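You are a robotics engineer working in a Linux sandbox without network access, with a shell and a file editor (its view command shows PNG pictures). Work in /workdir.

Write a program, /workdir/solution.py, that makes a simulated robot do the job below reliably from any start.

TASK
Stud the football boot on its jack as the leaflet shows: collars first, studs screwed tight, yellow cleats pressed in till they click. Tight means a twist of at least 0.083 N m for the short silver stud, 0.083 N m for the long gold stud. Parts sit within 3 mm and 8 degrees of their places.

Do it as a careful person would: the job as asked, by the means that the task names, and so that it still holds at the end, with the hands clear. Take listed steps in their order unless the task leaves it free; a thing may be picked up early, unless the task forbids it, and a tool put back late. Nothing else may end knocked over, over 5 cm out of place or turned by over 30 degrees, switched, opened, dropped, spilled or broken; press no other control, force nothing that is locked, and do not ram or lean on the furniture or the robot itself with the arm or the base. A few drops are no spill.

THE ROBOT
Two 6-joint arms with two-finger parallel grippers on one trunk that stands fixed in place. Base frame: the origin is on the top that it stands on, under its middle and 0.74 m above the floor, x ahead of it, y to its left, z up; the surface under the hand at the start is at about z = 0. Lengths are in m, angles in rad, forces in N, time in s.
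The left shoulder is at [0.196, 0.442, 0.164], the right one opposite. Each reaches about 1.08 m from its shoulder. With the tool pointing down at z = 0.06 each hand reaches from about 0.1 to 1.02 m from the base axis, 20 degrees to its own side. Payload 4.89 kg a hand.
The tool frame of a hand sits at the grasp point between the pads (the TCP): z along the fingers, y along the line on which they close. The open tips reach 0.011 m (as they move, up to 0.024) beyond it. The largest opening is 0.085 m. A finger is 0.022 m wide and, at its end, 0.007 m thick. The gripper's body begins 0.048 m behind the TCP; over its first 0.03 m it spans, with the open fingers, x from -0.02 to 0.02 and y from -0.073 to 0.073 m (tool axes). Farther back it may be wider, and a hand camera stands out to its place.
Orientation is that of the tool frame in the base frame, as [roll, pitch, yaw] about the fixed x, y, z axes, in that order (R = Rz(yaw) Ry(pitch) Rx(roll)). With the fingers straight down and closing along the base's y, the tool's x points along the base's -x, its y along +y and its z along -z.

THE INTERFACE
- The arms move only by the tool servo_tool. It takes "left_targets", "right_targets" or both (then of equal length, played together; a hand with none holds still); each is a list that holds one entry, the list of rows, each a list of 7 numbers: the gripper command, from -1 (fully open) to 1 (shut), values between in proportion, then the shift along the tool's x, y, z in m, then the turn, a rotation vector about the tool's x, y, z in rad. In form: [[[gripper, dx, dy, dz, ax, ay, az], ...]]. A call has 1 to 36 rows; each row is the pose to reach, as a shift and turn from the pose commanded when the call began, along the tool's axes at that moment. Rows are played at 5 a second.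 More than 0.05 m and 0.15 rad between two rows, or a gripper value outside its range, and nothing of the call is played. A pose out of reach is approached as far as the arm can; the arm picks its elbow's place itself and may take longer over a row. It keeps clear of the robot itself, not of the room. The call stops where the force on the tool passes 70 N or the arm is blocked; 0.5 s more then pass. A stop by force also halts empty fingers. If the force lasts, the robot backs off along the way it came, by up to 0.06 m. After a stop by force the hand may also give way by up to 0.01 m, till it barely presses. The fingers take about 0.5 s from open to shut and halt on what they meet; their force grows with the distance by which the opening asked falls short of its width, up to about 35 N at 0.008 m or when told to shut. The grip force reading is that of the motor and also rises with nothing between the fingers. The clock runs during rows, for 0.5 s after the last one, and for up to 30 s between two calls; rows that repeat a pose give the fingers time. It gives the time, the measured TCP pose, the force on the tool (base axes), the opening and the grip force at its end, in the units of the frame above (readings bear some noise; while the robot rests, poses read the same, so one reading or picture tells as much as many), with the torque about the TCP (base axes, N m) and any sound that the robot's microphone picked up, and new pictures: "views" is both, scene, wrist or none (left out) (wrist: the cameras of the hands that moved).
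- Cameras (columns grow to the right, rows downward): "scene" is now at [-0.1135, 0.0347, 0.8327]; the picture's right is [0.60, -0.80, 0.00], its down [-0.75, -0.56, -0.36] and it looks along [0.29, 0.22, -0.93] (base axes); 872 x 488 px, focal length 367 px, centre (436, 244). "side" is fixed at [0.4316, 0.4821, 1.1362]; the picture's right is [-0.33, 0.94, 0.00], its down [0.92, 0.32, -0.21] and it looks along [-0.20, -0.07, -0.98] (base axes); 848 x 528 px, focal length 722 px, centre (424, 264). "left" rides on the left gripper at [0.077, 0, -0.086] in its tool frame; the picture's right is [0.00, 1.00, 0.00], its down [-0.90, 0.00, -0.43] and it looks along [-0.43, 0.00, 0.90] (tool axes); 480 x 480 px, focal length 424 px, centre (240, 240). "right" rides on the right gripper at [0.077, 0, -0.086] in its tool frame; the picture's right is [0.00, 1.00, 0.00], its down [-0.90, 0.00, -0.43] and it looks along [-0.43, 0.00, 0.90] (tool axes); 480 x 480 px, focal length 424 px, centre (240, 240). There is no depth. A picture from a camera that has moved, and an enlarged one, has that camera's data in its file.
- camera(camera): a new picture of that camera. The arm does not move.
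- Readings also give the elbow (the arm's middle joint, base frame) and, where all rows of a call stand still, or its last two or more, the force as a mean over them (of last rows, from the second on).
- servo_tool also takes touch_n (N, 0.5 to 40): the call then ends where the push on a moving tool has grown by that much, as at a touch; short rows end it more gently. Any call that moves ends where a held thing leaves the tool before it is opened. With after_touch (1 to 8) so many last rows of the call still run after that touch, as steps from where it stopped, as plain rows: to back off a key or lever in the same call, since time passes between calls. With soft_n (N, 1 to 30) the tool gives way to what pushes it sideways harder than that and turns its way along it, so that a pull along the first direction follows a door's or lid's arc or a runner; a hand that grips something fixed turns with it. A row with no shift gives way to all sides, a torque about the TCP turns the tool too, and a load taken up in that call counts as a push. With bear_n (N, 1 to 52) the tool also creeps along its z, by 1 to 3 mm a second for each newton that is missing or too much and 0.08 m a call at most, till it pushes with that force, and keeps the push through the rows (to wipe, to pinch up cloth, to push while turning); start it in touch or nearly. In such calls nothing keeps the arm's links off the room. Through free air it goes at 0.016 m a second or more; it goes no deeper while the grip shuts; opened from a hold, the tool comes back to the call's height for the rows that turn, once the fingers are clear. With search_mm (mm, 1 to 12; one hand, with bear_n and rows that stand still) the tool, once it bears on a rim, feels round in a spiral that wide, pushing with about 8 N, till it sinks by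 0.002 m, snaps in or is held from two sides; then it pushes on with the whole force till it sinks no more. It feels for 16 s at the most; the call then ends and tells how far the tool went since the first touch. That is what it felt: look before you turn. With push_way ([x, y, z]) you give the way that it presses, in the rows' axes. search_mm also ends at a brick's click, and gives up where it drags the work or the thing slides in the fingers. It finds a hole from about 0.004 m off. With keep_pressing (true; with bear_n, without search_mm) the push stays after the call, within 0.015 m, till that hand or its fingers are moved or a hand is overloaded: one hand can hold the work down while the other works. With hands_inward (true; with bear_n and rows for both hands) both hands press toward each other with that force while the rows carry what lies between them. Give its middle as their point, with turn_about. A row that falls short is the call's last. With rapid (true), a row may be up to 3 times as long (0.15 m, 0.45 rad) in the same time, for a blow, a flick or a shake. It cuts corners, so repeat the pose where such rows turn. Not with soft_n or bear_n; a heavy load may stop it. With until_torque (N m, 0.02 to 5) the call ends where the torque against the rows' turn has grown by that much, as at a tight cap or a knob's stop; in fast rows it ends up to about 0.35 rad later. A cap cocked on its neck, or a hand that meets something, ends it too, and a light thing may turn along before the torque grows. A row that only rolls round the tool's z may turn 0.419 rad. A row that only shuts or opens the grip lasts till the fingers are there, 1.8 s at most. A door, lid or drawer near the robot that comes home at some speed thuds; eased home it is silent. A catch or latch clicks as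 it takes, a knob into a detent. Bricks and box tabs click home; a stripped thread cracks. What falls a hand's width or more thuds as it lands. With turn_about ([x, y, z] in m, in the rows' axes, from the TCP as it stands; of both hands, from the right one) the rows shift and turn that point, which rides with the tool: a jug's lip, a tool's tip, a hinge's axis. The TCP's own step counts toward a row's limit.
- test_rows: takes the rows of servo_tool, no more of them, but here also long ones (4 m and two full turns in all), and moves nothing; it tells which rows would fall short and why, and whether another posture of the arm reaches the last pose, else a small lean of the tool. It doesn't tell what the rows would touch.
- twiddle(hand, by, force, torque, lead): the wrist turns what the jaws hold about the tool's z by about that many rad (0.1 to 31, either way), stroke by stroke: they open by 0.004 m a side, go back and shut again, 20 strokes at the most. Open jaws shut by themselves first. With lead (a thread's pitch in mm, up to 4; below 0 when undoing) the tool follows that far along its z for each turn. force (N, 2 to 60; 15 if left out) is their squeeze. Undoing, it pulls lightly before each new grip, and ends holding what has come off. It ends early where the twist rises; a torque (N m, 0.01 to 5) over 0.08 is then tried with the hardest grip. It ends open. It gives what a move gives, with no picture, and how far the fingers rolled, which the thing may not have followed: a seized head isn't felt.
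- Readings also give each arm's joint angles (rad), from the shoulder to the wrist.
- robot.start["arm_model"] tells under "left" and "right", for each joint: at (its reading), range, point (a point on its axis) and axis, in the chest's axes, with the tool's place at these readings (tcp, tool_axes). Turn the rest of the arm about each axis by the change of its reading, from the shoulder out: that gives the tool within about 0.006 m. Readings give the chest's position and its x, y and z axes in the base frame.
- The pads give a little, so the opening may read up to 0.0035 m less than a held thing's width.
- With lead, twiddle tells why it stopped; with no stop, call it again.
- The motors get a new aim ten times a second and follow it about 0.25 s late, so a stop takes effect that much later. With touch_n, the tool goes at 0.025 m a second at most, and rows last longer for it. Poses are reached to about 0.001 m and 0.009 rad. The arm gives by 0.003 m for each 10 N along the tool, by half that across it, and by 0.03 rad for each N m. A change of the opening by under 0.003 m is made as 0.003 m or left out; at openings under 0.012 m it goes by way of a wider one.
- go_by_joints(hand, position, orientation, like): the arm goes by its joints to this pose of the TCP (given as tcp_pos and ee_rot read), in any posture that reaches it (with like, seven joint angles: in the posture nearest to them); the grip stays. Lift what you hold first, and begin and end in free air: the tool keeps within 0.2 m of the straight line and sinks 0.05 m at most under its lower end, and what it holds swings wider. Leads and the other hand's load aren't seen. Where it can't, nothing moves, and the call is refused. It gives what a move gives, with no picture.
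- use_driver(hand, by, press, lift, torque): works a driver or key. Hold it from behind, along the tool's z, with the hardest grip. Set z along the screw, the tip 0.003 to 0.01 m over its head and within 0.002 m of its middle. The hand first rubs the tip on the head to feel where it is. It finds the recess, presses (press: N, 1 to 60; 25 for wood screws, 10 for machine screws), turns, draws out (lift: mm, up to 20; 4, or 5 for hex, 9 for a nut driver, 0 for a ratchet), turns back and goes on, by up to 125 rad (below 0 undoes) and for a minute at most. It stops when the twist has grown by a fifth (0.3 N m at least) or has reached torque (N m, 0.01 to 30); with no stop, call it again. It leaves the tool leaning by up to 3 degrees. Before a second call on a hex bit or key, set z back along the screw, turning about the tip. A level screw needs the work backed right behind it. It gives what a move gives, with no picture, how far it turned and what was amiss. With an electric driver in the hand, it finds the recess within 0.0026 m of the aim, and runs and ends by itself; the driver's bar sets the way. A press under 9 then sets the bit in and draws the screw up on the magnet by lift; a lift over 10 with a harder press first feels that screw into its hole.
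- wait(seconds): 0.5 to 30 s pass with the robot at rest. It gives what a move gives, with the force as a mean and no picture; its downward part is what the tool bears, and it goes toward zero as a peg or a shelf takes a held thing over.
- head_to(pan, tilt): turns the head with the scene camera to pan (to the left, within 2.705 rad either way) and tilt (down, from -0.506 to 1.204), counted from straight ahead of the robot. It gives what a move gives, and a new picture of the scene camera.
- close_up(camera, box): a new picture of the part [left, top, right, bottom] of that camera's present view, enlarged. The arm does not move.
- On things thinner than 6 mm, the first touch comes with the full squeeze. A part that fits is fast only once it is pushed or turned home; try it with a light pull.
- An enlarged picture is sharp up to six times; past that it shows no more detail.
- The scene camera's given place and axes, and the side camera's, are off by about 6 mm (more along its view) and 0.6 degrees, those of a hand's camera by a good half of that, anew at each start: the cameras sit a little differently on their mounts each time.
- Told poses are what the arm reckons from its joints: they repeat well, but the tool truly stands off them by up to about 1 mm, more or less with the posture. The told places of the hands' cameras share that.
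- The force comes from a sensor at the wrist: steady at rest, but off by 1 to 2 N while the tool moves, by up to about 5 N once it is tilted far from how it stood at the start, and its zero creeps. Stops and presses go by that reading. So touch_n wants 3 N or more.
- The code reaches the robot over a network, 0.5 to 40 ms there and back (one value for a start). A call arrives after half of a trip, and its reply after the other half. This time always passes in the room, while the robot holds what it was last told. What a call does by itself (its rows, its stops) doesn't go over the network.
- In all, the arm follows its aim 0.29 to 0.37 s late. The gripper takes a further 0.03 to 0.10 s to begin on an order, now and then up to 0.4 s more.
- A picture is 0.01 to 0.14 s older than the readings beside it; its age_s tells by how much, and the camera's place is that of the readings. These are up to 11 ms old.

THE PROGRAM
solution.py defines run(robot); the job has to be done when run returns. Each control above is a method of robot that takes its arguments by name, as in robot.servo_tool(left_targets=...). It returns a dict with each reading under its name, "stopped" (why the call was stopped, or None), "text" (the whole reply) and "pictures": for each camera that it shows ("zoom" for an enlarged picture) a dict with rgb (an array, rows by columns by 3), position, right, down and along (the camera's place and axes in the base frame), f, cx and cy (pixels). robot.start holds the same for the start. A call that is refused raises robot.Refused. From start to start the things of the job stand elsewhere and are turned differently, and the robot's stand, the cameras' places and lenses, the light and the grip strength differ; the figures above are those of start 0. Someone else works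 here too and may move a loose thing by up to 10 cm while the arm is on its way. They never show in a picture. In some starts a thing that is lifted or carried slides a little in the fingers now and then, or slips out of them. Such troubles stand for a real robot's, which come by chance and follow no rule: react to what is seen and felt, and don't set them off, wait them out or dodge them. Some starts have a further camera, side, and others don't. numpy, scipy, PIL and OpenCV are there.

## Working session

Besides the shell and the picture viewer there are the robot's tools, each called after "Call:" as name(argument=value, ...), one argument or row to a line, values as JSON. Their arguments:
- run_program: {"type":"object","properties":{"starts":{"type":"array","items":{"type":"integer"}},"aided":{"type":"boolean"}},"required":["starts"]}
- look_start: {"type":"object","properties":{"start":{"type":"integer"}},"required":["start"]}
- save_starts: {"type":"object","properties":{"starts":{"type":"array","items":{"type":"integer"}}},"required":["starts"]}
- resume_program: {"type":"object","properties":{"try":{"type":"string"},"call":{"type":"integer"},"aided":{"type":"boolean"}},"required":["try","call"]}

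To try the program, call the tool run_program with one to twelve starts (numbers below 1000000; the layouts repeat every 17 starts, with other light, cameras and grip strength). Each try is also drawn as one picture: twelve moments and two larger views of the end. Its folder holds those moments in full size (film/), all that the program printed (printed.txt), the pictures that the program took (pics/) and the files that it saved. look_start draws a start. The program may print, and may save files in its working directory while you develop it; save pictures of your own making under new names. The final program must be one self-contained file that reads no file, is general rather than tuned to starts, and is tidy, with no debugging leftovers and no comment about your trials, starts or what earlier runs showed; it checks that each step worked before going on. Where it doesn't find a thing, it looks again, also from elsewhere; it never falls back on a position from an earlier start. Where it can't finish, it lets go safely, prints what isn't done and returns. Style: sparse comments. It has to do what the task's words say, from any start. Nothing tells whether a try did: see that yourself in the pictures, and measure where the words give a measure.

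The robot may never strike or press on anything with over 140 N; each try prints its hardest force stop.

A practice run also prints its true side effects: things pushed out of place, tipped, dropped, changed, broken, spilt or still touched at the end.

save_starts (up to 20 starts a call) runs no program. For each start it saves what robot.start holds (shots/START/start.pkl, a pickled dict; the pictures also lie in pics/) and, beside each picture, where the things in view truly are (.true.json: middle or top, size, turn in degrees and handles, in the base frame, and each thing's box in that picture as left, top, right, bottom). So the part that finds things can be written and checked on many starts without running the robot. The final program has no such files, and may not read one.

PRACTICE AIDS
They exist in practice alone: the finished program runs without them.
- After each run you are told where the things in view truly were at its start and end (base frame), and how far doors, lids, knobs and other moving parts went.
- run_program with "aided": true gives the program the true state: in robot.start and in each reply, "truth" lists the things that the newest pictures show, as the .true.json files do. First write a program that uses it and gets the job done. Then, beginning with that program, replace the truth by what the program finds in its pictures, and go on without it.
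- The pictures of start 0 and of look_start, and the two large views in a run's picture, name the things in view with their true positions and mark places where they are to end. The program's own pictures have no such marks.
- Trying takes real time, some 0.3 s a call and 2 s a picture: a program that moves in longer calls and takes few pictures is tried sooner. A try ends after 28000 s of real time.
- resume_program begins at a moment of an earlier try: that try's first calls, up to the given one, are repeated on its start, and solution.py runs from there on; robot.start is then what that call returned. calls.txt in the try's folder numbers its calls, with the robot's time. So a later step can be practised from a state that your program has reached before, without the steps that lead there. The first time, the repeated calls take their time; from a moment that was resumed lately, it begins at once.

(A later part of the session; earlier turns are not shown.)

```bash
cd /workdir && cat lib/d_space.py lib/e_fixtures.py lib/f_hand.py
```

```text
# --------------------------------------------------------------- obstacles

WAYS = unit(np.array([d for d in itertools.product(range(-2, 3), repeat=3) if np.gcd.reduce(d) == 1], float))
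FAR = 0.03


class Block:
    """A convex obstacle: the hull of some corners, grown by a margin."""

    def __init__(self, corners, T=np.eye(4), margin=0.0):
        hull = ConvexHull(corners)
        corners = apply(T, hull.points[hull.vertices])
        normals = np.unique(np.vstack([WAYS, hull.equations[:, :3]]).round(4), axis=0) @ T[:3, :3].T
        self.normals, self.offsets = np.float32(normals.T), np.float32((corners @ normals.T).max(0) + margin)
        self.low, self.high = corners.min(0) - margin, corners.max(0) + margin

    def distance(self, points):
        return (np.float32(points) @ self.normals - self.offsets).max(-1)

    def hides(self, points, eye):
        hidden, rays, middle = np.zeros(len(points), bool), points - eye, (self.low + self.high) / 2 - eye
        share = (rays @ middle / (rays * rays).sum(1)).clip(0, 1)
        near = norm(share[:, None] * rays - middle, axis=1) < norm(self.high - self.low) / 2
        start, end = np.float32(points[near]) @ self.normals - self.offsets, np.float32(eye) @ self.normals - self.offsets
        t, entering = start / (start - end + np.float32(1e-12)), end < start
        hidden[near] = np.where(entering, t, 0).max(1).clip(0) < np.where(entering, 1, t).min(1).clip(None, 1)
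        return hidden


def box(x, y, z):
    return np.array(list(itertools.product(x, y, z)), float) * MM


def drum(radius, low, high, n=12):
    return np.vstack([ring(radius, low, n), ring(radius, high, n)]) * MM


def rod(a, b, radius):
    return Block(np.vstack([end + radius * WAYS[::3] for end in (a, b)]), margin=0.1 * radius)


def room(blocks, balls):
    """For each set of balls (n, m, 4): its least clearance, and how crowded it is."""
    least, crowding = np.full(len(balls), FAR), np.zeros(len(balls))
    points, radii = balls[..., :3], balls[..., 3]
    low, high = points - radii[..., None] - FAR, points + radii[..., None] + FAR
    lowest, highest = low.min((0, 1)), high.max((0, 1))
    for block in blocks:
        if (lowest > block.high).any() or (highest < block.low).any():
            continue
        near = ((low < block.high) & (high > block.low)).all(-1)
        clear = np.full(near.shape, FAR)
        clear[near] = block.distance(points[near]) - radii[near]
        least = np.minimum(least, clear.min(1))
        for group in (clear[:, :PAD_BALLS], clear[:, PAD_BALLS:]):
            crowding += np.exp(-group.min(1).clip(0) / (4 * MM))
    return least, crowding


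def tip_of(width):
    """How far the fingertips reach beyond the TCP at this opening."""
    return np.sqrt(0.057 ** 2 - (width / 2 - 0.0054) ** 2) - 0.0326


def finger_blocks(T, width):
    w, tip = width / 2 / MM, tip_of(width) / MM
    pad = box((-11, 11), (w + 0.3, w + 7), (tip - 38, tip - 0.5))
    rest = np.vstack([box((-7.5, 7.5), (w + 7, w + 13.5), [tip - 6]), box((-12, 12), (w, w + 32), [tip - 42]),
                      box((-18, 18), (w - 12, w + 45), [tip - 75])])
    return [Block(corners * (1, side, 1), T) for corners in (pad, rest) for side in (1, -1)]


def arm_blocks(name, T, margin=0.0):
    chain = forward(name, np.nan_to_num(joints(name, [T])))[1][0]
    links = ((0, 0.07), (1, 0.075), (2, 0.055), (3, 0.055), (4, 0.055))
    shoulder = rod(chain[0], SHOULDER * MIRROR[name][:3], 0.08 + margin)
    return [shoulder, *[rod(chain[i], chain[i + 1], r + margin) for i, r in links]]


def idle_blocks(name, T):
    return arm_blocks(name, T, 0.025) + [Block(box((-60, 110), (-80, 80), (-240, 25)), T, 0.025)]


PAD_BALLS = 40


def gripper_balls(width):
    """The gripper as balls (x, y, z, radius) in the tool frame, the pads first."""
    w, tip = width / 2 / MM, tip_of(width) / MM
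    pad = [(x, w + y, tip, 0) for x in (-11, 0, 11) for y in (0, 7)] + [(x, w + 3.5, tip - 8, 0) for x in (-11, 11)]
    pad += [(x, w + 3.5, tip - z, 3.8) for x in (-7.2, 0, 7.2) for z in (3.8, 12, 22, 32)]
    side = [(x, w + 13.5, tip - 6, 0.5) for x in (-7.5, 7.5)]
    side += [(0, w + 6 + 18 * t, tip - 14 - 35 * t, 8.5) for t in np.linspace(0, 1, 5)]
    side += [(0, (w + 24) * (1 - t) + (56 + 0.2 * w) * t, -26 - 42 * t, 11) for t in np.linspace(0.2, 1, 5)]
    side += [(x, (w + 6) * (1 - t) + 12 * t, tip - 64 - 20 * t, 12) for x in (-8, 8) for t in (0, 1)]
    side += [(0, 27, -78, 22), (-46, 8, -90, 12), (-46, 8, -112, 12), (-55, 17, -80, 2), (18, 17, -106, 16),
             (-18, 17, -106, 16)]
    middle = [(0, 0, -76, 24), (81, 0, -98, 26), (50, 0, -112, 20), (0, 0, -120, 40), (0, 0, -150, 42)]
    flip = np.array([1, -1, 1, 1])
    return np.vstack([pad, pad * flip, side, side * flip, middle]) * MM


LINK_BALLS = [(0, 0.5, 70), (0, 0.75, 65), (1, 0, 75), (1, 1, 70), (2, 0.25, 55), (2, 0.5, 50), (2, 0.75, 50),
              (3, 0, 62), (3, 0.5, 50), (4, 0, 62), (4, 0.5, 50), (5, 0, 62), (5, 0.6, 48)]


def arm_balls(name, q, tool):
    """The tool's balls and the arm's, in the base frame, for joint angles (n, 6)."""
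    T, chain = forward(name, np.nan_to_num(q))
    link, share, radius = np.array(LINK_BALLS).T
    link = link.astype(int)
    centres = np.concatenate([tool[:, :3] @ T[:, :3, :3].transpose(0, 2, 1) + T[:, None, :3, 3],
                              chain[:, link] + share[:, None] * (chain[:, link + 1] - chain[:, link])], 1)
    radii = np.broadcast_to(np.r_[tool[:, 3], radius * MM], centres.shape[:2])
    return np.dstack([centres, radii])


TABLE = Block(box((-900, 1500), (-1500, 1500), (-500, 0)))
TRUNK = [Block(drum(52, 0, 80)), Block(box((-140, 78), (-25, 25), (80, 108))),
         rod(np.array([0, 0, 0.1]), np.array([-0.08, 0, 0.85]), 0.03),
         *[Block(drum(80, 0, 235), pose(SHOULDER * MIRROR[name][:3] * [1, 1, 0])) for name in MIRROR]]


def arm_room(name, poses, tool, blocks):
    """Least clearance (negative where out of reach) and crowding of an arm at these tool poses."""
    q = joints(name, poses)
    balls = arm_balls(name, q, tool)
    least, crowding = room(blocks, balls)
    bulk, links = balls[:, np.flatnonzero(tool[:, 3] > 10 * MM), None], balls[:, None, len(tool):len(tool) + 9]
    own = (norm(bulk[..., :3] - links[..., :3], axis=-1) - bulk[..., 3] - links[..., 3]).min((1, 2)) + 5 * MM
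    free = joint_room(q)
    return (np.where(free > 0, np.minimum(least, own), -1.0),
            crowding + np.exp(-free.clip(0) / 0.05) + np.exp(-own.clip(0) / 0.01))


def line(A, B, step=0.04, angle=0.13):
    d, a = gap(A, B)
    n = max(1, int(np.ceil(max(d / step, a / angle))))
    return [between(A, B, (i + 1) / n) for i in range(n)]


def swing(name, A, B):
    """Poses from A to B with the joints moving evenly."""
    q = joints(name, [A, B])
    if np.isnan(q).any():
        return line(A, B)
    fine = forward(name, np.linspace(*q, 21))[0]
    d, a = np.max([gap(*pair) for pair in zip(fine, fine[1:])], 0)
    return [*forward(name, np.linspace(*q, int(20 * max(d / 0.044, a / 0.135)) + 2))[0][1:-1], B]


def back(T, distance):
    return T @ pose((0, 0, -distance))


def route(name, start, goal, tool, blocks):
    """A free way out from the start, across, and in to the goal. None if there is none."""
    def slack(poses, ends):
        """0 or more where the room is ample, -1 where it is the least that will do."""
        ample = np.min([c + 0.15 * gap(np.array(poses), end)[0] for end, c in ends], 0).clip(None, 0.02)
        return ((arm_room(name, poses, tool, blocks)[0] - ample) / (0.8 * ample.clip(0) + 2 * MM)).min()

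    def exits(T, end):
        found = [(0.0, [T])]
        for distance, height in itertools.product((0, 0.03, 0.06, 0.11), (0, 0.1, 0.2, 0.3, 0.42)):
            B = back(T, distance)
            if height > B[2, 3] + 0.03 or distance > height:
                up = shifted(B, max(height - B[2, 3], 0) * Z)
                poses = [T, *line(T, B, 0.02), *line(B, up)]
                found.append((slack(poses, [end]), poses))
        return [way for way in found if way[0] > -1]

    ends = list(zip((start, goal), arm_room(name, [start, goal], tool, blocks)[0].clip(-0.1)))
    pairs = [(len(a) + len(b) + gap(a[-1], b[-1])[0] / 0.04, min(s, t), a, b)
             for s, a in exits(start, ends[0]) for t, b in exits(goal, ends[1])]
    best = (-1, None)
    for _, free, a, b in sorted(pairs, key=lambda pair: pair[0]):
        for across in (swing(name, a[-1], b[-1]), line(a[-1], b[-1])) if free > best[0] else ():
            halves = [between(P, Q, 0.5) for P, Q in zip([a[-1], *across], across)]
            least = min(free, slack(across + halves, ends))
            if least > best[0] and not (abs(np.diff(joints(name, [a[-1], *across]), axis=0)) > 0.4).any():
                best = (least, [*a[1:], *across, *b[-2::-1]])
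            if best[0] > -0.2:
                return best[1]
    return best[1]


# ---------------------------------------------------------------- fixtures
# Sizes in mm, in each fixture's own frame, which lies on the bench.

HOLDER_TOP, TRAY_TOP, PEG_TOP, SOLE, INSERT_TOP = 16, 8, 16, 118, 122.1
HOLES = [(x, y, HOLDER_TOP) for x in (-60, 0) for y in (-50, 0, 50)]
HOLDER_SLOTS = [(60, y, HOLDER_TOP) for y in (-25, 25)]
PEGS = [(x, y, PEG_TOP) for x in (-30, 30) for y in (-50, 0, 50)]
FRONT = [(-20.2, -86, SOLE), (22.8, -86, SOLE), (-26.2, -36.2, SOLE), (26.2, -36.2, SOLE)]
HEEL = [(-17.1, 74.2, SOLE), (17.1, 74.2, SOLE)]
SOLE_SLOTS = [(3.2, -116.3, SOLE), (0.9, -61.2, SOLE)]
# Sections of the boot from toe to heel: y, the sole's two edges, the lowest point.
LAST = np.array([(-136, 0, 9, 100), (-130, -9, 18, 88), (-120, -18, 25, 80), (-100, -29.5, 34.5, 70),
                 (-80, -37.5, 39.5, 64), (-60, -42, 42, 56), (-40, -42.5, 40.5, 49), (-20, -38, 34.5, 43),
                 (0, -33, 25.5, 37), (20, -30.5, 25, 37), (60, -30, 27.5, 38), (80, -27, 26, 38),
                 (100, -20.5, 20.5, 40), (110, -13, 13, 42), (115.5, -3, 3, 44)])
BENCH = ((-0.05, 0.75), (-0.65, 0.75))
LEAFLET_HEIGHT, LEAFLET_DEPTH = 0.265, 0.193

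HOLDER_RIM = Outline([oblong(180, 160, HOLDER_TOP)], 3, signed=False)
HOLDER_MARKS = Outline([ring(2.8, 0, 10) + p for p in HOLES] + [oblong(13, 5, 0) + p for p in HOLDER_SLOTS], 2)
TRAY_RIM = Outline([oblong(120, 160, TRAY_TOP)], 3, signed=False)
TRAY_MARKS = Outline([ring(3.5, 1, 10)[::-1] + (x, y, TRAY_TOP) for x in (-53, 53) for y in (-73, 73)], 2)
BOOT_RIM = Outline([[(b, y, SOLE) for y, _, b, _ in LAST] + [(a, y, SOLE) for y, a, _, _ in LAST[::-1]]], 3, signed=False)
BOOT_MARKS = Outline([ring(2.4, INSERT_TOP - SOLE, 10) + p for p in FRONT + HEEL] + [oblong(13, 5, 0) + p for p in SOLE_SLOTS], 2)
FIXTURES = ((HOLDER_RIM, HOLDER_MARKS), (TRAY_RIM, TRAY_MARKS), (BOOT_RIM, BOOT_MARKS))


def holder_blocks(T):
    return [Block(box((-90, 90), (-80, 80), (0, HOLDER_TOP)), T)]


def tray_blocks(T):
    pegs = [Block(drum(r, 0, z), T @ pose((x * MM, y * MM, 0))) for x, y, _ in PEGS for r, z in ((7, PEG_TOP), (3.5, 21))]
    return [Block(box((-60, 60), (-80, 80), (0, TRAY_TOP)), T), *pegs]


def boot_blocks(T):
    def section(y, a, b, low):
        waist, inset = 0.4 * SOLE + 0.6 * low, 0.2 * (b - a)
        return [(a, y, SOLE), (b, y, SOLE), (a - 1, y, waist), (b + 1, y, waist), (a + inset, y, low), (b - inset, y, low)]

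    upper = [Block(np.vstack([section(*s) for s in LAST[i:j]]) * MM, T) for i, j in ((0, 4), (3, 8), (7, 10), (9, 15))]
    bolts = [Block(drum(9, 0, 19), T @ pose((x * MM, y * MM, 0))) for x in (-35, 35) for y in (-30, 97)]
    return [*upper, *bolts, Block(box((-51, 51), (-45, 108), (0, 11)), T),
            Block(drum(25, 0, 45), T @ pose((0, 55 * MM, 0)))]


# ------------------------------------------------------------------- hands

OPEN = 0.085
MOUNT = pose((0.077, 0, -0.086), turn(-0.4445 * Y) @ turn(90 * DEG * Z))
PARK = {'left': pose((0.36, 0.7, 0.52), down(0.5)), 'right': pose((0.36, -0.7, 0.52), down(-0.5))}
PARKED = {name: idle_blocks(name, T) for name, T in PARK.items()}


def pad_strips(inner, root, length):
    """The edges of the grey strips on the finger pads, as the hand's camera sees them."""
    outer = inner + 5.08
    strip = np.array([(11, outer, root + 0.8 * length), (11, outer, root), (11, inner, root), (11, inner, root + length)])
    return [strip, strip[::-1] * [1, -1, 1]]


def find_mount(pictures):
    """The camera's pose on the hand, from pictures of the two open fingers and of the shut ones."""
    left, right, closed = (View(v.rgb, MOUNT, v.f, v.centre) for v in pictures)
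    backs = [[(7.5, y + 1.4, 17), (7.5, y - 1.4, 17)] for y in (-9.1, 9.1)]
    wide, shut, ends = (Outline(lines, 0.25, closed=False) for lines in (
        pad_strips(44.3, -26.3, 34), pad_strips(0.77, -13.3, 14) + 2 * backs, backs))
    sights, middle = [(wide, left), (wide, right)], shut.points.mean(0)
    small, fits = closed.around(middle, 0.026, 0.2 * MM), []
    found = search(shut, [pose(unit(middle - small.eye) * k * MM) for k in range(-16, 17, 2)], small, 65)
    for (_, T, shift), roll in itertools.product(found, (-0.015, 0, 0.015)):
        T = shifted(T, small.T[:3, :2] @ shift * small.depth(apply(T, middle)) / small.f) @ pose(R=turn(roll * Z))
        T = refine([(shut, closed)], T, [3 * MM] * 3 + [0] * 3, reaches=(6, 4))
        T = refine([*sights, (shut, closed)], T, [3 * MM] * 3 + [0.01] * 3, reaches=(20, 12, 8, 5))
        T = refine(sights, T, [MM, MM, 0] + [0.005] * 3, reaches=(4, 3, 2))
        T = refine([(ends, closed)], T, [0, 0, 3 * MM, 0, 0, 0], reaches=(12, 6, 3))
        fits.append((min(match(shape, T, view) for shape, view in (*sights, (ends, closed))), inverse(T) @ MOUNT))
    return max(fits, key=lambda fit: fit[0])


class Hand:
    def __init__(self, robot, name):
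        self.robot, self.name, self.reading = robot, name, robot.start
        self.aim, self.opening, self.mount = self.at(), OPEN, MOUNT
        self.part = self.hold = self.source = None

    def read(self, key):
        return np.array(self.reading[f'{self.name}_{key}'], float)

    def width(self):
        return float(self.read('gripper_width').clip(0, OPEN))

    def at(self):
        return pose(self.read('tcp_pos'), Rotation.from_euler('xyz', self.read('ee_rot')).as_matrix())

    def play(self, poses, openings=None, **options):
        """Plays poses as rows; tells why the robot stopped, if it did."""
        steps = list(zip(poses, openings or [self.opening] * len(poses)))
        while steps:
            count = next((i for i, (T, _) in enumerate(steps[:36]) if gap(self.aim, T)[1] > 2.9), 36)
            rows = [[1 - 2 * opening / OPEN, *D[:3, 3], *turn_of(D[:3, :3])]
                    for T, opening in steps[:count] for D in [inverse(self.aim) @ T]]
            try:
                self.reading = self.robot.servo_tool(**{f'{self.name}_targets': [np.array(rows).tolist()]}, **options)
            except self.robot.Refused as refusal:
                raise Trouble(str(refusal)) from refusal
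            (self.aim, self.opening), steps = steps[:count][-1], steps[count:]
            distance, angle = gap(self.aim, self.at())
            if self.reading['stopped'] or distance > 0.02 or angle > 0.1:
                self.aim = self.at()
                return self.reading['stopped'] or 'the arm fell short'
        return None

    def move(self, poses):
        stopped = self.play([*poses, poses[-1]])
        distance, angle = gap(self.aim, self.at())
        if distance > 1.5 * MM or angle > 0.015:
            self.aim = self.at()
        if stopped or distance > 5 * MM or angle > 0.05:
            raise Trouble(stopped or 'the arm fell short')

    def go(self, T, step=0.04):
        self.move(line(self.aim, T, step))

    def feel(self, T, last=None):
        """Goes to a pose, slowly all or the last part of the way; tells whether something stopped it."""
        if last:
            self.go(back(T, last))
        stopped = self.play([*line(self.aim, T, 4 * MM), T], touch_n=7)
        if self.part and self.empty():
            raise Trouble('the part slipped out')
        return bool(stopped)

    def grip(self, opening):
        self.play([self.aim] * 2, [opening] * 2)

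    def roll(self, angle, **options):
        """Rolls the tool about its own axis; tells whether something stopped it."""
        angles = np.linspace(0, angle, int(abs(angle) / 0.4) + 2)
        return bool(self.play([self.aim @ pose(R=turn(a * Z)) for a in [*angles[1:], angle]], **options))

    def clasp(self, width):
        self.play([self.aim] * 5, [width + 3 * MM] * 2 + [0] * 3)

    def empty(self):
        return self.width() < 3 * MM

    def look(self, box=None):
        """A picture of the hand's camera, or an enlarged part of it."""
        if box is None:
            reply = self.robot.camera(camera=self.name)
        else:
            reply = self.robot.close_up(camera=self.name, box=[float(b) for b in box])
        picture, T = next(iter(reply['pictures'].values())), self.at()
        return View(np.ascontiguousarray(picture['rgb']), T @ self.mount, picture['f'],
                    (picture['cx'] - 0.5, picture['cy'] - 0.5), finger_blocks(T, self.width()))

    def zoom(self, points, border):
        """An enlarged picture that shows these points with a border round them."""
        view, points = View(None, self.at() @ self.mount, 423.83, (240, 240)), np.atleast_2d(points)
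        uv = view.project(points)
        half = np.clip(np.ptp(uv, axis=0).max() / 2 + border * view.f / view.depth(points).min(), 40, 240)
        middle = np.clip((uv.min(0) + uv.max(0)) / 2, half, 480 - half)
        return self.look(np.rint([*(middle - half), *(middle + half)]))

    def calibrate(self):
        self.grip(0)
        closed = self.look((160, 265, 320, 425))
        self.grip(OPEN)
        quality, mount = find_mount([self.look((0, 275, 170, 445)), self.look((310, 275, 480, 445)), closed])
        if quality > 0.6:
            self.mount = mount

    def balls(self):
        """The gripper and what it holds, as balls in the tool frame."""
        balls = gripper_balls(self.width())
        if self.part is None:
            return balls
        corners = apply(self.hold, self.part.kind.shape.corners[::5])
        return np.vstack([balls, np.c_[corners, np.full(len(corners), 2 * MM)]])
```

```bash
cd /workdir && cat lib/g_survey.py lib/h_bench.py lib/i_plans.py
```

```text
# ------------------------------------------------------------------ survey

def ground(x_range, y_range, step, z=0.0):
    x, y = np.meshgrid(np.arange(*x_range, step), np.arange(*y_range, step), indexing='ij')
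    return np.float32(np.dstack([x, y, np.full(x.shape, z)]))


def visible(view, grid, screens=(), stride=5):
    """Which points of a grid the view shows, judged coarsely and with a margin."""
    coarse = grid[::stride, ::stride]
    seen = view.sees(coarse.reshape(-1, 3), 3, screens).reshape(coarse.shape[:2])
    seen = ndimage.binary_erosion(seen, border_value=1)
    return seen[np.ix_(*[np.minimum((np.arange(n) + stride // 2) // stride, m - 1) for n, m in zip(grid.shape, seen.shape)])]


def mosaic(views, grid, measure, screens=()):
    """A measure of the pictures laid on a grid, as a mean over the views that show each point."""
    total, count = 0, 0
    for view in views:
        seen = visible(view, grid, screens)[..., None]
        total, count = total + measure(sample(view.rgb, view.project(grid))) * seen, count + seen
    return total / np.float32(np.maximum(count, 1))


def edge_ways(rgb):
    """Edges as complex numbers: twice their angle, and a strength of 0 to 1."""
    du, dv = gradients(rgb)
    doubled = ((dv + 1j * du) ** 2).sum(-1, keepdims=True)
    return doubled / (abs(doubled) + 0.02 * np.sqrt(abs(doubled)) + 1e-9)


def find_fixture(views, rim, details):
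    """The pose of a fixture from the rim of its top face, and how well that shows."""
    step = 2 * MM
    grid = ground(*BENCH, step, rim.points[0, 2])
    field = fft.fft2(ndimage.gaussian_filter(mosaic(views, grid, edge_ways)[..., 0], 1.3))
    found = []
    for yaw in np.arange(0, 360, 3) * DEG:
        R, template = turn(yaw * Z), np.zeros(field.shape, np.complex64)
        np.add.at(template, tuple(np.rint(rim.points @ R.T / step).astype(int).T[:2]),
                  -(rim.tangents @ R.T @ [1, 1j, 0]) ** 2)
        score = fft.ifft2(field * fft.fft2(template).conj()).real
        found.append((score.max(), pose(grid.reshape(-1, 3)[score.argmax()] * [1, 1, 0], R)))
    starts, fits = [], []
    for _, T in sorted(found, key=lambda f: -f[0]):
        if len(starts) < 5 and all(d > 0.02 or a > 0.3 for d, a in (gap(T, P) for P in starts)):
            starts.append(T)
            near = [v for v in views if v.sees(apply(T, rim.points[::10])).mean() > 0.6]
            sights = [(shape, view) for view in near for shape in (rim, details)]
            T = refine(sights[::2], T, [5 * MM, 5 * MM, 0, 0, 0, 0.05], reaches=(4, 3))
            T = refine(sights, T, [3 * MM, 3 * MM, 0, 0, 0, 0.02], reaches=(3, 2))
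            T = refine(sights[1::2], T, [MM, MM, 0, 0, 0, 0.005], reaches=(2, 2))
            fits.append((np.mean([match(shape, T, view) for shape, view in sights] or 0), T))
    return max(fits, key=lambda fit: fit[0])


def relief(view, others):
    """Points on the edges in a picture, placed in space by two neighbouring views."""
    def detail(v):
        grey = tones(v.rgb, 0.8)[..., 0]
        return grey - cv2.GaussianBlur(grey, (0, 0), 2.4)

    def patch(image):
        return cv2.GaussianBlur(image, (0, 0), 2.0)[v, u]

    mine, theirs = detail(view), [detail(other) for other in others]
    v, u = np.nonzero((abs(mine) > 0.025) & (np.indices(mine.shape).sum(0) % 2 == 0))
    corners, top, energy = np.float32([[0, 0], [479, 0], [0, 479], [479, 479]]), view.eye[2], patch(mine * mine)
    levels = top - 1 / np.linspace(1 / (top + 0.03), 1 / (top - 0.3), 80)
    cost = np.zeros((len(levels), len(u)), np.float32)
    for (k, z), (other, image) in itertools.product(enumerate(levels), zip(others, theirs)):
        H = cv2.getPerspectiveTransform(corners, np.float32(other.project(view.on_level(corners, z))))
        warped = cv2.warpPerspective(image, H, mine.shape, flags=cv2.INTER_LINEAR | cv2.WARP_INVERSE_MAP)
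        cost[k] += patch((mine - warped) ** 2) / (energy + patch(warped * warped) + 1e-5) / len(others)
    k = cost[1:-1].argmin(0) + 1
    low, best, high = (cost[k + d, np.arange(len(k))] for d in (-1, 0, 1))
    rival = np.where(abs(np.arange(len(levels))[:, None] - k) > 3, cost, 9).min(0)
    k = k + np.clip(0.5 * (low - high) / np.maximum(low + high - 2 * best, 1e-6), -0.5, 0.5)
    points = view.on_level(np.c_[u, v], np.interp(k, np.arange(len(levels)), levels)[:, None])
    points = points[(best < 0.15) & (rival > 2 * best + 0.08)]
    return points[view.sees(points)]


def clumps(points, cell, least):
    """Groups of points that hang together."""
    if len(points) < least:
        return []
    index = np.int32((points - points.min(0)) / cell)
    count = np.zeros(index.max(0) + 1, int)
    np.add.at(count, tuple(index.T), 1)
    labels = ndimage.label(count >= 3, np.ones((3, 3, 3)))[0][tuple(index.T)]
    return [points[labels == k] for k in np.flatnonzero(np.bincount(labels) >= least) if k]


def leaflet_block(points):
    """The tent whose front face runs through most of these points."""
    trios = points[np.random.default_rng(0).integers(len(points), size=(150, 3))]
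    normals = unit(np.cross(trios[:, 1] - trios[:, 0], trios[:, 2] - trios[:, 0]) + 1e-12)
    face = points[max((abs((points - a) @ n) < 3 * MM for a, n in zip(trios[:, 0], normals)), key=np.sum)]
    middle = face.mean(0)
    normal = np.linalg.eigh(np.cov(face.T))[1][:, 0]
    normal *= np.sign(normal[2])
    if not 0.15 < normal[2] < 0.6:
        return None
    T = pose(middle * [1, 1, 0], turn(np.arctan2(normal[1], normal[0]) * Z))
    face = apply(inverse(T), points[abs((points - middle) @ normal) < 6 * MM])
    slope, top = normal[2] / norm(normal[:2]), max(LEAFLET_HEIGHT, np.quantile(face[:, 2], 0.99))
    ridge = slope * (middle[2] - top)
    section = [(slope * middle[2], 0), (ridge, top), (min(slope * middle[2] - LEAFLET_DEPTH, ridge), 0)]
    return Block([(x, y, z) for x, z in section for y in np.quantile(face[:, 1], (0.002, 0.998))], T, 3 * MM)


def other_things(clouds, known):
    """Blocks for whatever else stands on the bench, and for the wall behind the leaflets."""
    def outside(points, blocks):
        return points[np.min([b.distance(points) for b in blocks], 0) > 0.012]

    clouds = [outside(cloud[cloud[:, 2] > 0.012], known) for cloud in clouds]
    tall = [c for c in clumps(np.vstack([cloud[cloud[:, 2] > 0.05] for cloud in clouds]), 0.025, 200)
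            if np.ptp(c[:, :2], axis=0).max() > 0.1]
    tents = [tent for tent in map(leaflet_block, tall) if tent]
    wall = max([tent.high[0] for tent in tents] or [BENCH[0][1]]) / MM
    tents.append(Block(box((wall, wall + 300), (-1500, 1500), (0, 1500))))
    clouds = [outside(cloud, tents) for cloud in clouds]
    agreed = [cloud[cKDTree(np.vstack(clouds[:i] + clouds[i + 1:])).query(cloud)[0] < 4 * MM]
              for i, cloud in enumerate(clouds)]
    things = [c for c in clumps(np.vstack(agreed), 0.012, 25)
              if np.quantile(c[:, 2], 0.7) > 0.019 and (np.ptp(c[:, :2], axis=0).max() > 0.035 or c[:, 2].max() > 0.045)]
    return tents + [Block(np.vstack([c, c * [1, 1, 0]]), margin=5 * MM) for c in things]


def part_signs(rgb):
    """How much each place looks like a small bright-edged, a yellow or a red thing."""
    du, dv = gradients(rgb)
    a, b, c = (cv2.GaussianBlur((p * q).sum(-1), (0, 0), 4.5) for p, q in ((du, du), (du, dv), (dv, dv)))
    _, red, yellow = tones(rgb, 3.0).transpose(2, 0, 1)
    red, yellow = (image - cv2.blur(image, (61, 61)) for image in (red, yellow))
    return np.dstack([np.sqrt(abs((a + c) / 2 - np.hypot((a - c) / 2, b))), yellow - red.clip(0), red])


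# ------------------------------------------------------------------- bench

HOLE = Outline([ring(2.8, 0)], 0.4)
SLOT = Outline([oblong(13, 5, 0)], 0.4)
INSERT = Solid([[ring(4.6, 0.5), ring(3.8, INSERT_TOP - SOLE)]], [(ring(2.65, INSERT_TOP - SOLE), Z)], 0.4)


class Seat:
    """A place for a part, and the mark that shows where it is."""

    def __init__(self, fixture, point, kinds, mark, below=None):
        self.T, self.kinds, self.mark, self.below = fixture @ pose(np.array(point) * MM), kinds, mark, below
        self.yaws = np.arange(0, 360, 180 if CLEAT in kinds else 15) * DEG

    def poses(self):
        return [self.T @ pose(R=turn(yaw * Z)) for yaw in self.yaws]


class Bench:
    """What is known of the things on the bench."""

    def __init__(self, holder, tray, boot):
        self.holder, self.tray, self.boot = holder, tray, boot
        self.parts, self.others, self.blanks = [], [], []
        plate, pegs, last = holder_blocks(holder), tray_blocks(tray), boot_blocks(boot)
        self.fixtures, self.upper = [*plate, *pegs, *last], last[:4]
        self.tops = [*plate, pegs[0], *pegs[1::2], last[-2], *self.upper]
        self.inserts = [Block(drum(4.6, 0, 4.1) + np.array(p) * MM, boot) for p in FRONT + HEEL]
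        self.stands = ([Seat(holder, p, (SILVER, GOLD), HOLE) for p in HOLES]
                       + [Seat(holder, p, (CLEAT,), SLOT) for p in HOLDER_SLOTS])
        collars = [Seat(boot, p, (COLLAR,), INSERT) for p in FRONT + HEEL]
        studs = [Seat(boot, p + 7 * Z, (SILVER if p in FRONT else GOLD,), INSERT, below)
                 for p, below in zip(FRONT + HEEL, collars)]
        self.seats = collars + studs + [Seat(boot, p, (CLEAT,), SLOT) for p in SOLE_SLOTS]

    def blocks(self, without=None):
        return [*TRUNK, *self.fixtures, *self.inserts, *self.others,
                *[part.block() for part in self.parts if part is not without]]

    def below(self, points):
        """The points let down on the top under each."""
        levels = np.zeros(points.shape[:-1])
        for top in self.tops:
            z, near = top.high[2], ((points > top.low) & (points < top.high))[..., :2].all(-1)
            over = np.array(near & (points[..., 2] > z - 0.02))
            over[over] = top.distance(points[over] * [1, 1, 0] + (z - MM) * Z) < 0
            levels = np.where(over, np.maximum(levels, z), levels)
        return points * [1, 1, 0] + levels[..., None] * Z

    def on(self, seat):
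        return next((part for part in self.parts if part.seat is seat), None)

    def vacant(self, seat, without=None):
        return all(part is without or part.seat is not None and part.seat is not seat
                   or norm(part.middle() - seat.T[:3, 3]) > 0.022 for part in self.parts)

    def missing(self):
        return [kind for kind in KINDS if sum(part.kind is kind for part in self.parts) < kind.count]

    def spots(self, views):
        """Places that may hold a part, as (likelihood, point, kinds)."""
        found = []
        sole = np.r_[np.min([b.low for b in self.upper], 0), np.max([b.high for b in self.upper], 0)]
        for grid, screens in ((ground(*BENCH, 1.25 * MM, 0.02), self.others + self.upper),
                              (ground(sole[[0, 3]], sole[[1, 4]], 1.25 * MM, SOLE * MM), [])):
            grid = np.float32(self.below(grid) + 6 * MM * Z)
            signs = mosaic(views, grid, part_signs, screens)
            for sign, kinds, usual in zip(signs.transpose(2, 0, 1), ((SILVER, GOLD), (GOLD, CLEAT), (COLLAR,)),
                                          (0.08, 0.15, 0.3)):
                peaks = (sign == ndimage.maximum_filter(sign, 11)) & (sign > 0.2 * usual)
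                points, likelihood = grid[peaks].astype(float), sign[peaks] / usual
                if kinds[0] is not COLLAR:
                    likelihood *= np.where(points[:, 2] > 0.01, 0.55, 1)
                    likelihood /= np.maximum(norm(points - self.holder[:3, 3], axis=1) / 0.35, 1) ** 2
                found += [(s, p, kinds) for s, p in zip(likelihood, points) if screens or p[2] > 0.1]
        return found

    def identify(self, view, spot):
        """The part that a picture shows at a spot, if any."""
        fits = []
        for kind in KINDS:
            stands = [seat for seat in self.stands if kind in seat.kinds and norm(seat.T[:3, 3] - spot) < 0.02]
            for seat in (None, *stands):
                poses = seat.poses()[:4] if seat else [kind.laid(R, self.below(spot)) for R in kind.rests]
                lean = 0.2 if kind is COLLAR else 0.02
                part = Part(kind, locate(kind.shape, poses, view, 0.002 if seat else 0.011,
                                         [2 * MM, 2 * MM, 0, lean, lean, 0.1])[1], seat)
                if part.shows(view) and (kind in (COLLAR, CLEAT) or abs(part.T[2, 2]) > 0.9 or part.threaded(view)):
                    fits.append((evidence(kind.shape, part.T, view.around(spot, 0.035, 0.3 * MM)), part))
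        if not fits:
            return None
        part = max(fits, key=lambda fit: fit[0])[1]
        rise = self.below(part.middle())[2] - self.below(spot)[2]
        if part.seat is None:
            part.T = pose(view.on_level(view.project(part.T[:3, 3]), part.T[2, 3] + rise), part.T[:3, :3])
        return part

    def floor(self, part):
        """The level that the fingertips have to stay above at a part."""
        lowest = part.T[2, 3] if part.seat else apply(part.T, part.kind.shape.corners)[:, 2].min()
        return max(lowest, self.below(part.middle())[2])


# ------------------------------------------------------------------ grasps

CLEAR, PLAY, RISE, STANDOFF = 1.3 * MM, 8 * MM, 12 * MM, 45 * MM
TILTS = np.arange(-50, 66, 5) * DEG
Goal = namedtuple('Goal', 'T floor seat cost', defaults=[0])
Plan = namedtuple('Plan', 'cost hand grasp width')


def holds(part, floor, jaw, goal, tilts):
    """Tool poses in the part's frame, with the pads on its core and above the top both here and at its goal."""
    kind, span, found = part.kind, part.kind.shape.corners @ jaw, []
    core = kind.core if part.T[2, 2] > -0.5 else kind.core.max() - kind.core
    centre, half, sideways = core.mean() * Z, np.ptp(core) / 2, (np.ptp(span) + PLAY) / 2 + 7 * MM
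    centre = centre + jaw * ((span.min() + span.max()) / 2 - centre @ jaw)
    depth, slide = (a.ravel() * MM for a in np.meshgrid(np.arange(0, 9, 0.25), np.arange(-10, 10.1, 0.5)))
    x, tipping = unit(np.cross(goal.T[2, :3], jaw) + 1e-9), part.T[2, :3] @ goal.T[2, :3] < 0.7
    drop = 1.5 * MM if not tipping else max(0.7 * kind.depth, 5 * MM) if goal.seat else 7 * MM
    for tilt in tilts:
        R = np.c_[x, jaw, np.cross(x, jaw)] @ turn(tilt * Y)
        if R[:, 2] @ part.T[2, :3] > -0.4 or tipping and goal.seat and tilt > 0.55:
            continue
        tips = centre + depth[:, None] * R[:, 2] + slide[:, None] * R[:, 0]
        here, there = (tips @ T[2, :3] + T[2, 3] - level - CLEAR - abs(T[2, :3] @ R[:, :2]) @ (11 * MM, sideways)
                       for T, level in ((part.T, floor), goal[:2]))
        cover = np.minimum(depth - half * abs(R[2, 2]), 11 * MM - abs(slide) - half * abs(R[2, 0]))
        cost = (2 * np.exp(-cover / (3 * MM)) + 0.2 * np.exp(-here.clip(0) / MM) + (there.clip(None, 0) / drop) ** 2
                + 30 * abs(slide) + 2 * tilt ** 2 * (not tipping))
        cost[(here < 0) | (there < -drop) | (cover < MM)] = np.inf
        best = cost.argmin()
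        if cost[best] < np.inf:
            found.append((cost[best], pose(tips[best] - tip_of(np.ptp(span)) * R[:, 2], R)))
    return found


def way_costs(name, tools, opening, blocks):
    """How awkward it is to come in to each tool pose and to leave it; infinite where there is no room."""
    balls = gripper_balls(opening)
    balls[PAD_BALLS:, 3] += 2.5 * MM
    costs = np.where(joint_room(joints(name, tools)) > 0, 3 * (tools[:, 1, 3] * MIRROR[name][1] - 0.15).clip(0), np.inf)
    for up, out, weight in ((0, 0, 1), (0, STANDOFF, 0.2), (RISE, STANDOFF, 0.2), (0, 0.02, 0.1), (RISE, 0, 0.1)):
        left = np.flatnonzero(costs < np.inf)
        if left.size:
            poses = tools[left]
            poses[:, :3, 3] += up * Z - out * poses[:, :3, 2]
            least, crowding = arm_room(name, poses, balls, blocks)
            costs[left] += np.where(least > 0.7 * MM, weight * crowding, np.inf)
    return costs


def view_costs(tools, point, blocks):
    """A cost for each tool pose at whose approach the camera can't see the point."""
    eyes = np.array([(back(T, STANDOFF) @ MOUNT)[:3, 3] for T in tools])
    return 2.0 * np.any([block.hides(eyes, point) for block in blocks if block.high[2] > point[2] + 0.02], 0)


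def release_pose(goal, grasp, opening):
    """The tool's pose for a goal, raised as far as the fingertips need, and by how much."""
    tool = goal.T @ grasp
    lowest = (apply(tool, gripper_balls(opening)[:PAD_BALLS, :3])[:, 2]).min()
    lift = max(goal.floor + CLEAR - lowest, 0)
    return shifted(tool, lift * Z), lift


def rough_jaws(part, step):
    """Lines every so many degrees from a lying part's axis on which it can be taken anyhow, in its own frame."""
    start = np.arctan2(part.T[1, 2], part.T[0, 2])
    return [part.T[:3, :3].T @ turn((start + yaw * DEG) * Z) @ turn(lean * DEG * Y)[:, 0]
            for yaw in range(0, 360, step) for lean in (0, -10, 10)]


def probes(tool):
    """The pose, and poses beside it, first those toward and away from the camera."""
    across = unit(tool[:3, 1] * [1, 1, 0])
    steps = ((0, 0), (1, 0), (-1, 0), (0, 1), (0, -1), (2, 0), (-2, 0), (1, 1), (-1, -1), (1, -1), (-1, 1), (3, 0), (-3, 0))
    return [shifted(tool, 1.3 * MM * (u * np.cross(Z, across) + v * across)) for u, v in steps]
```

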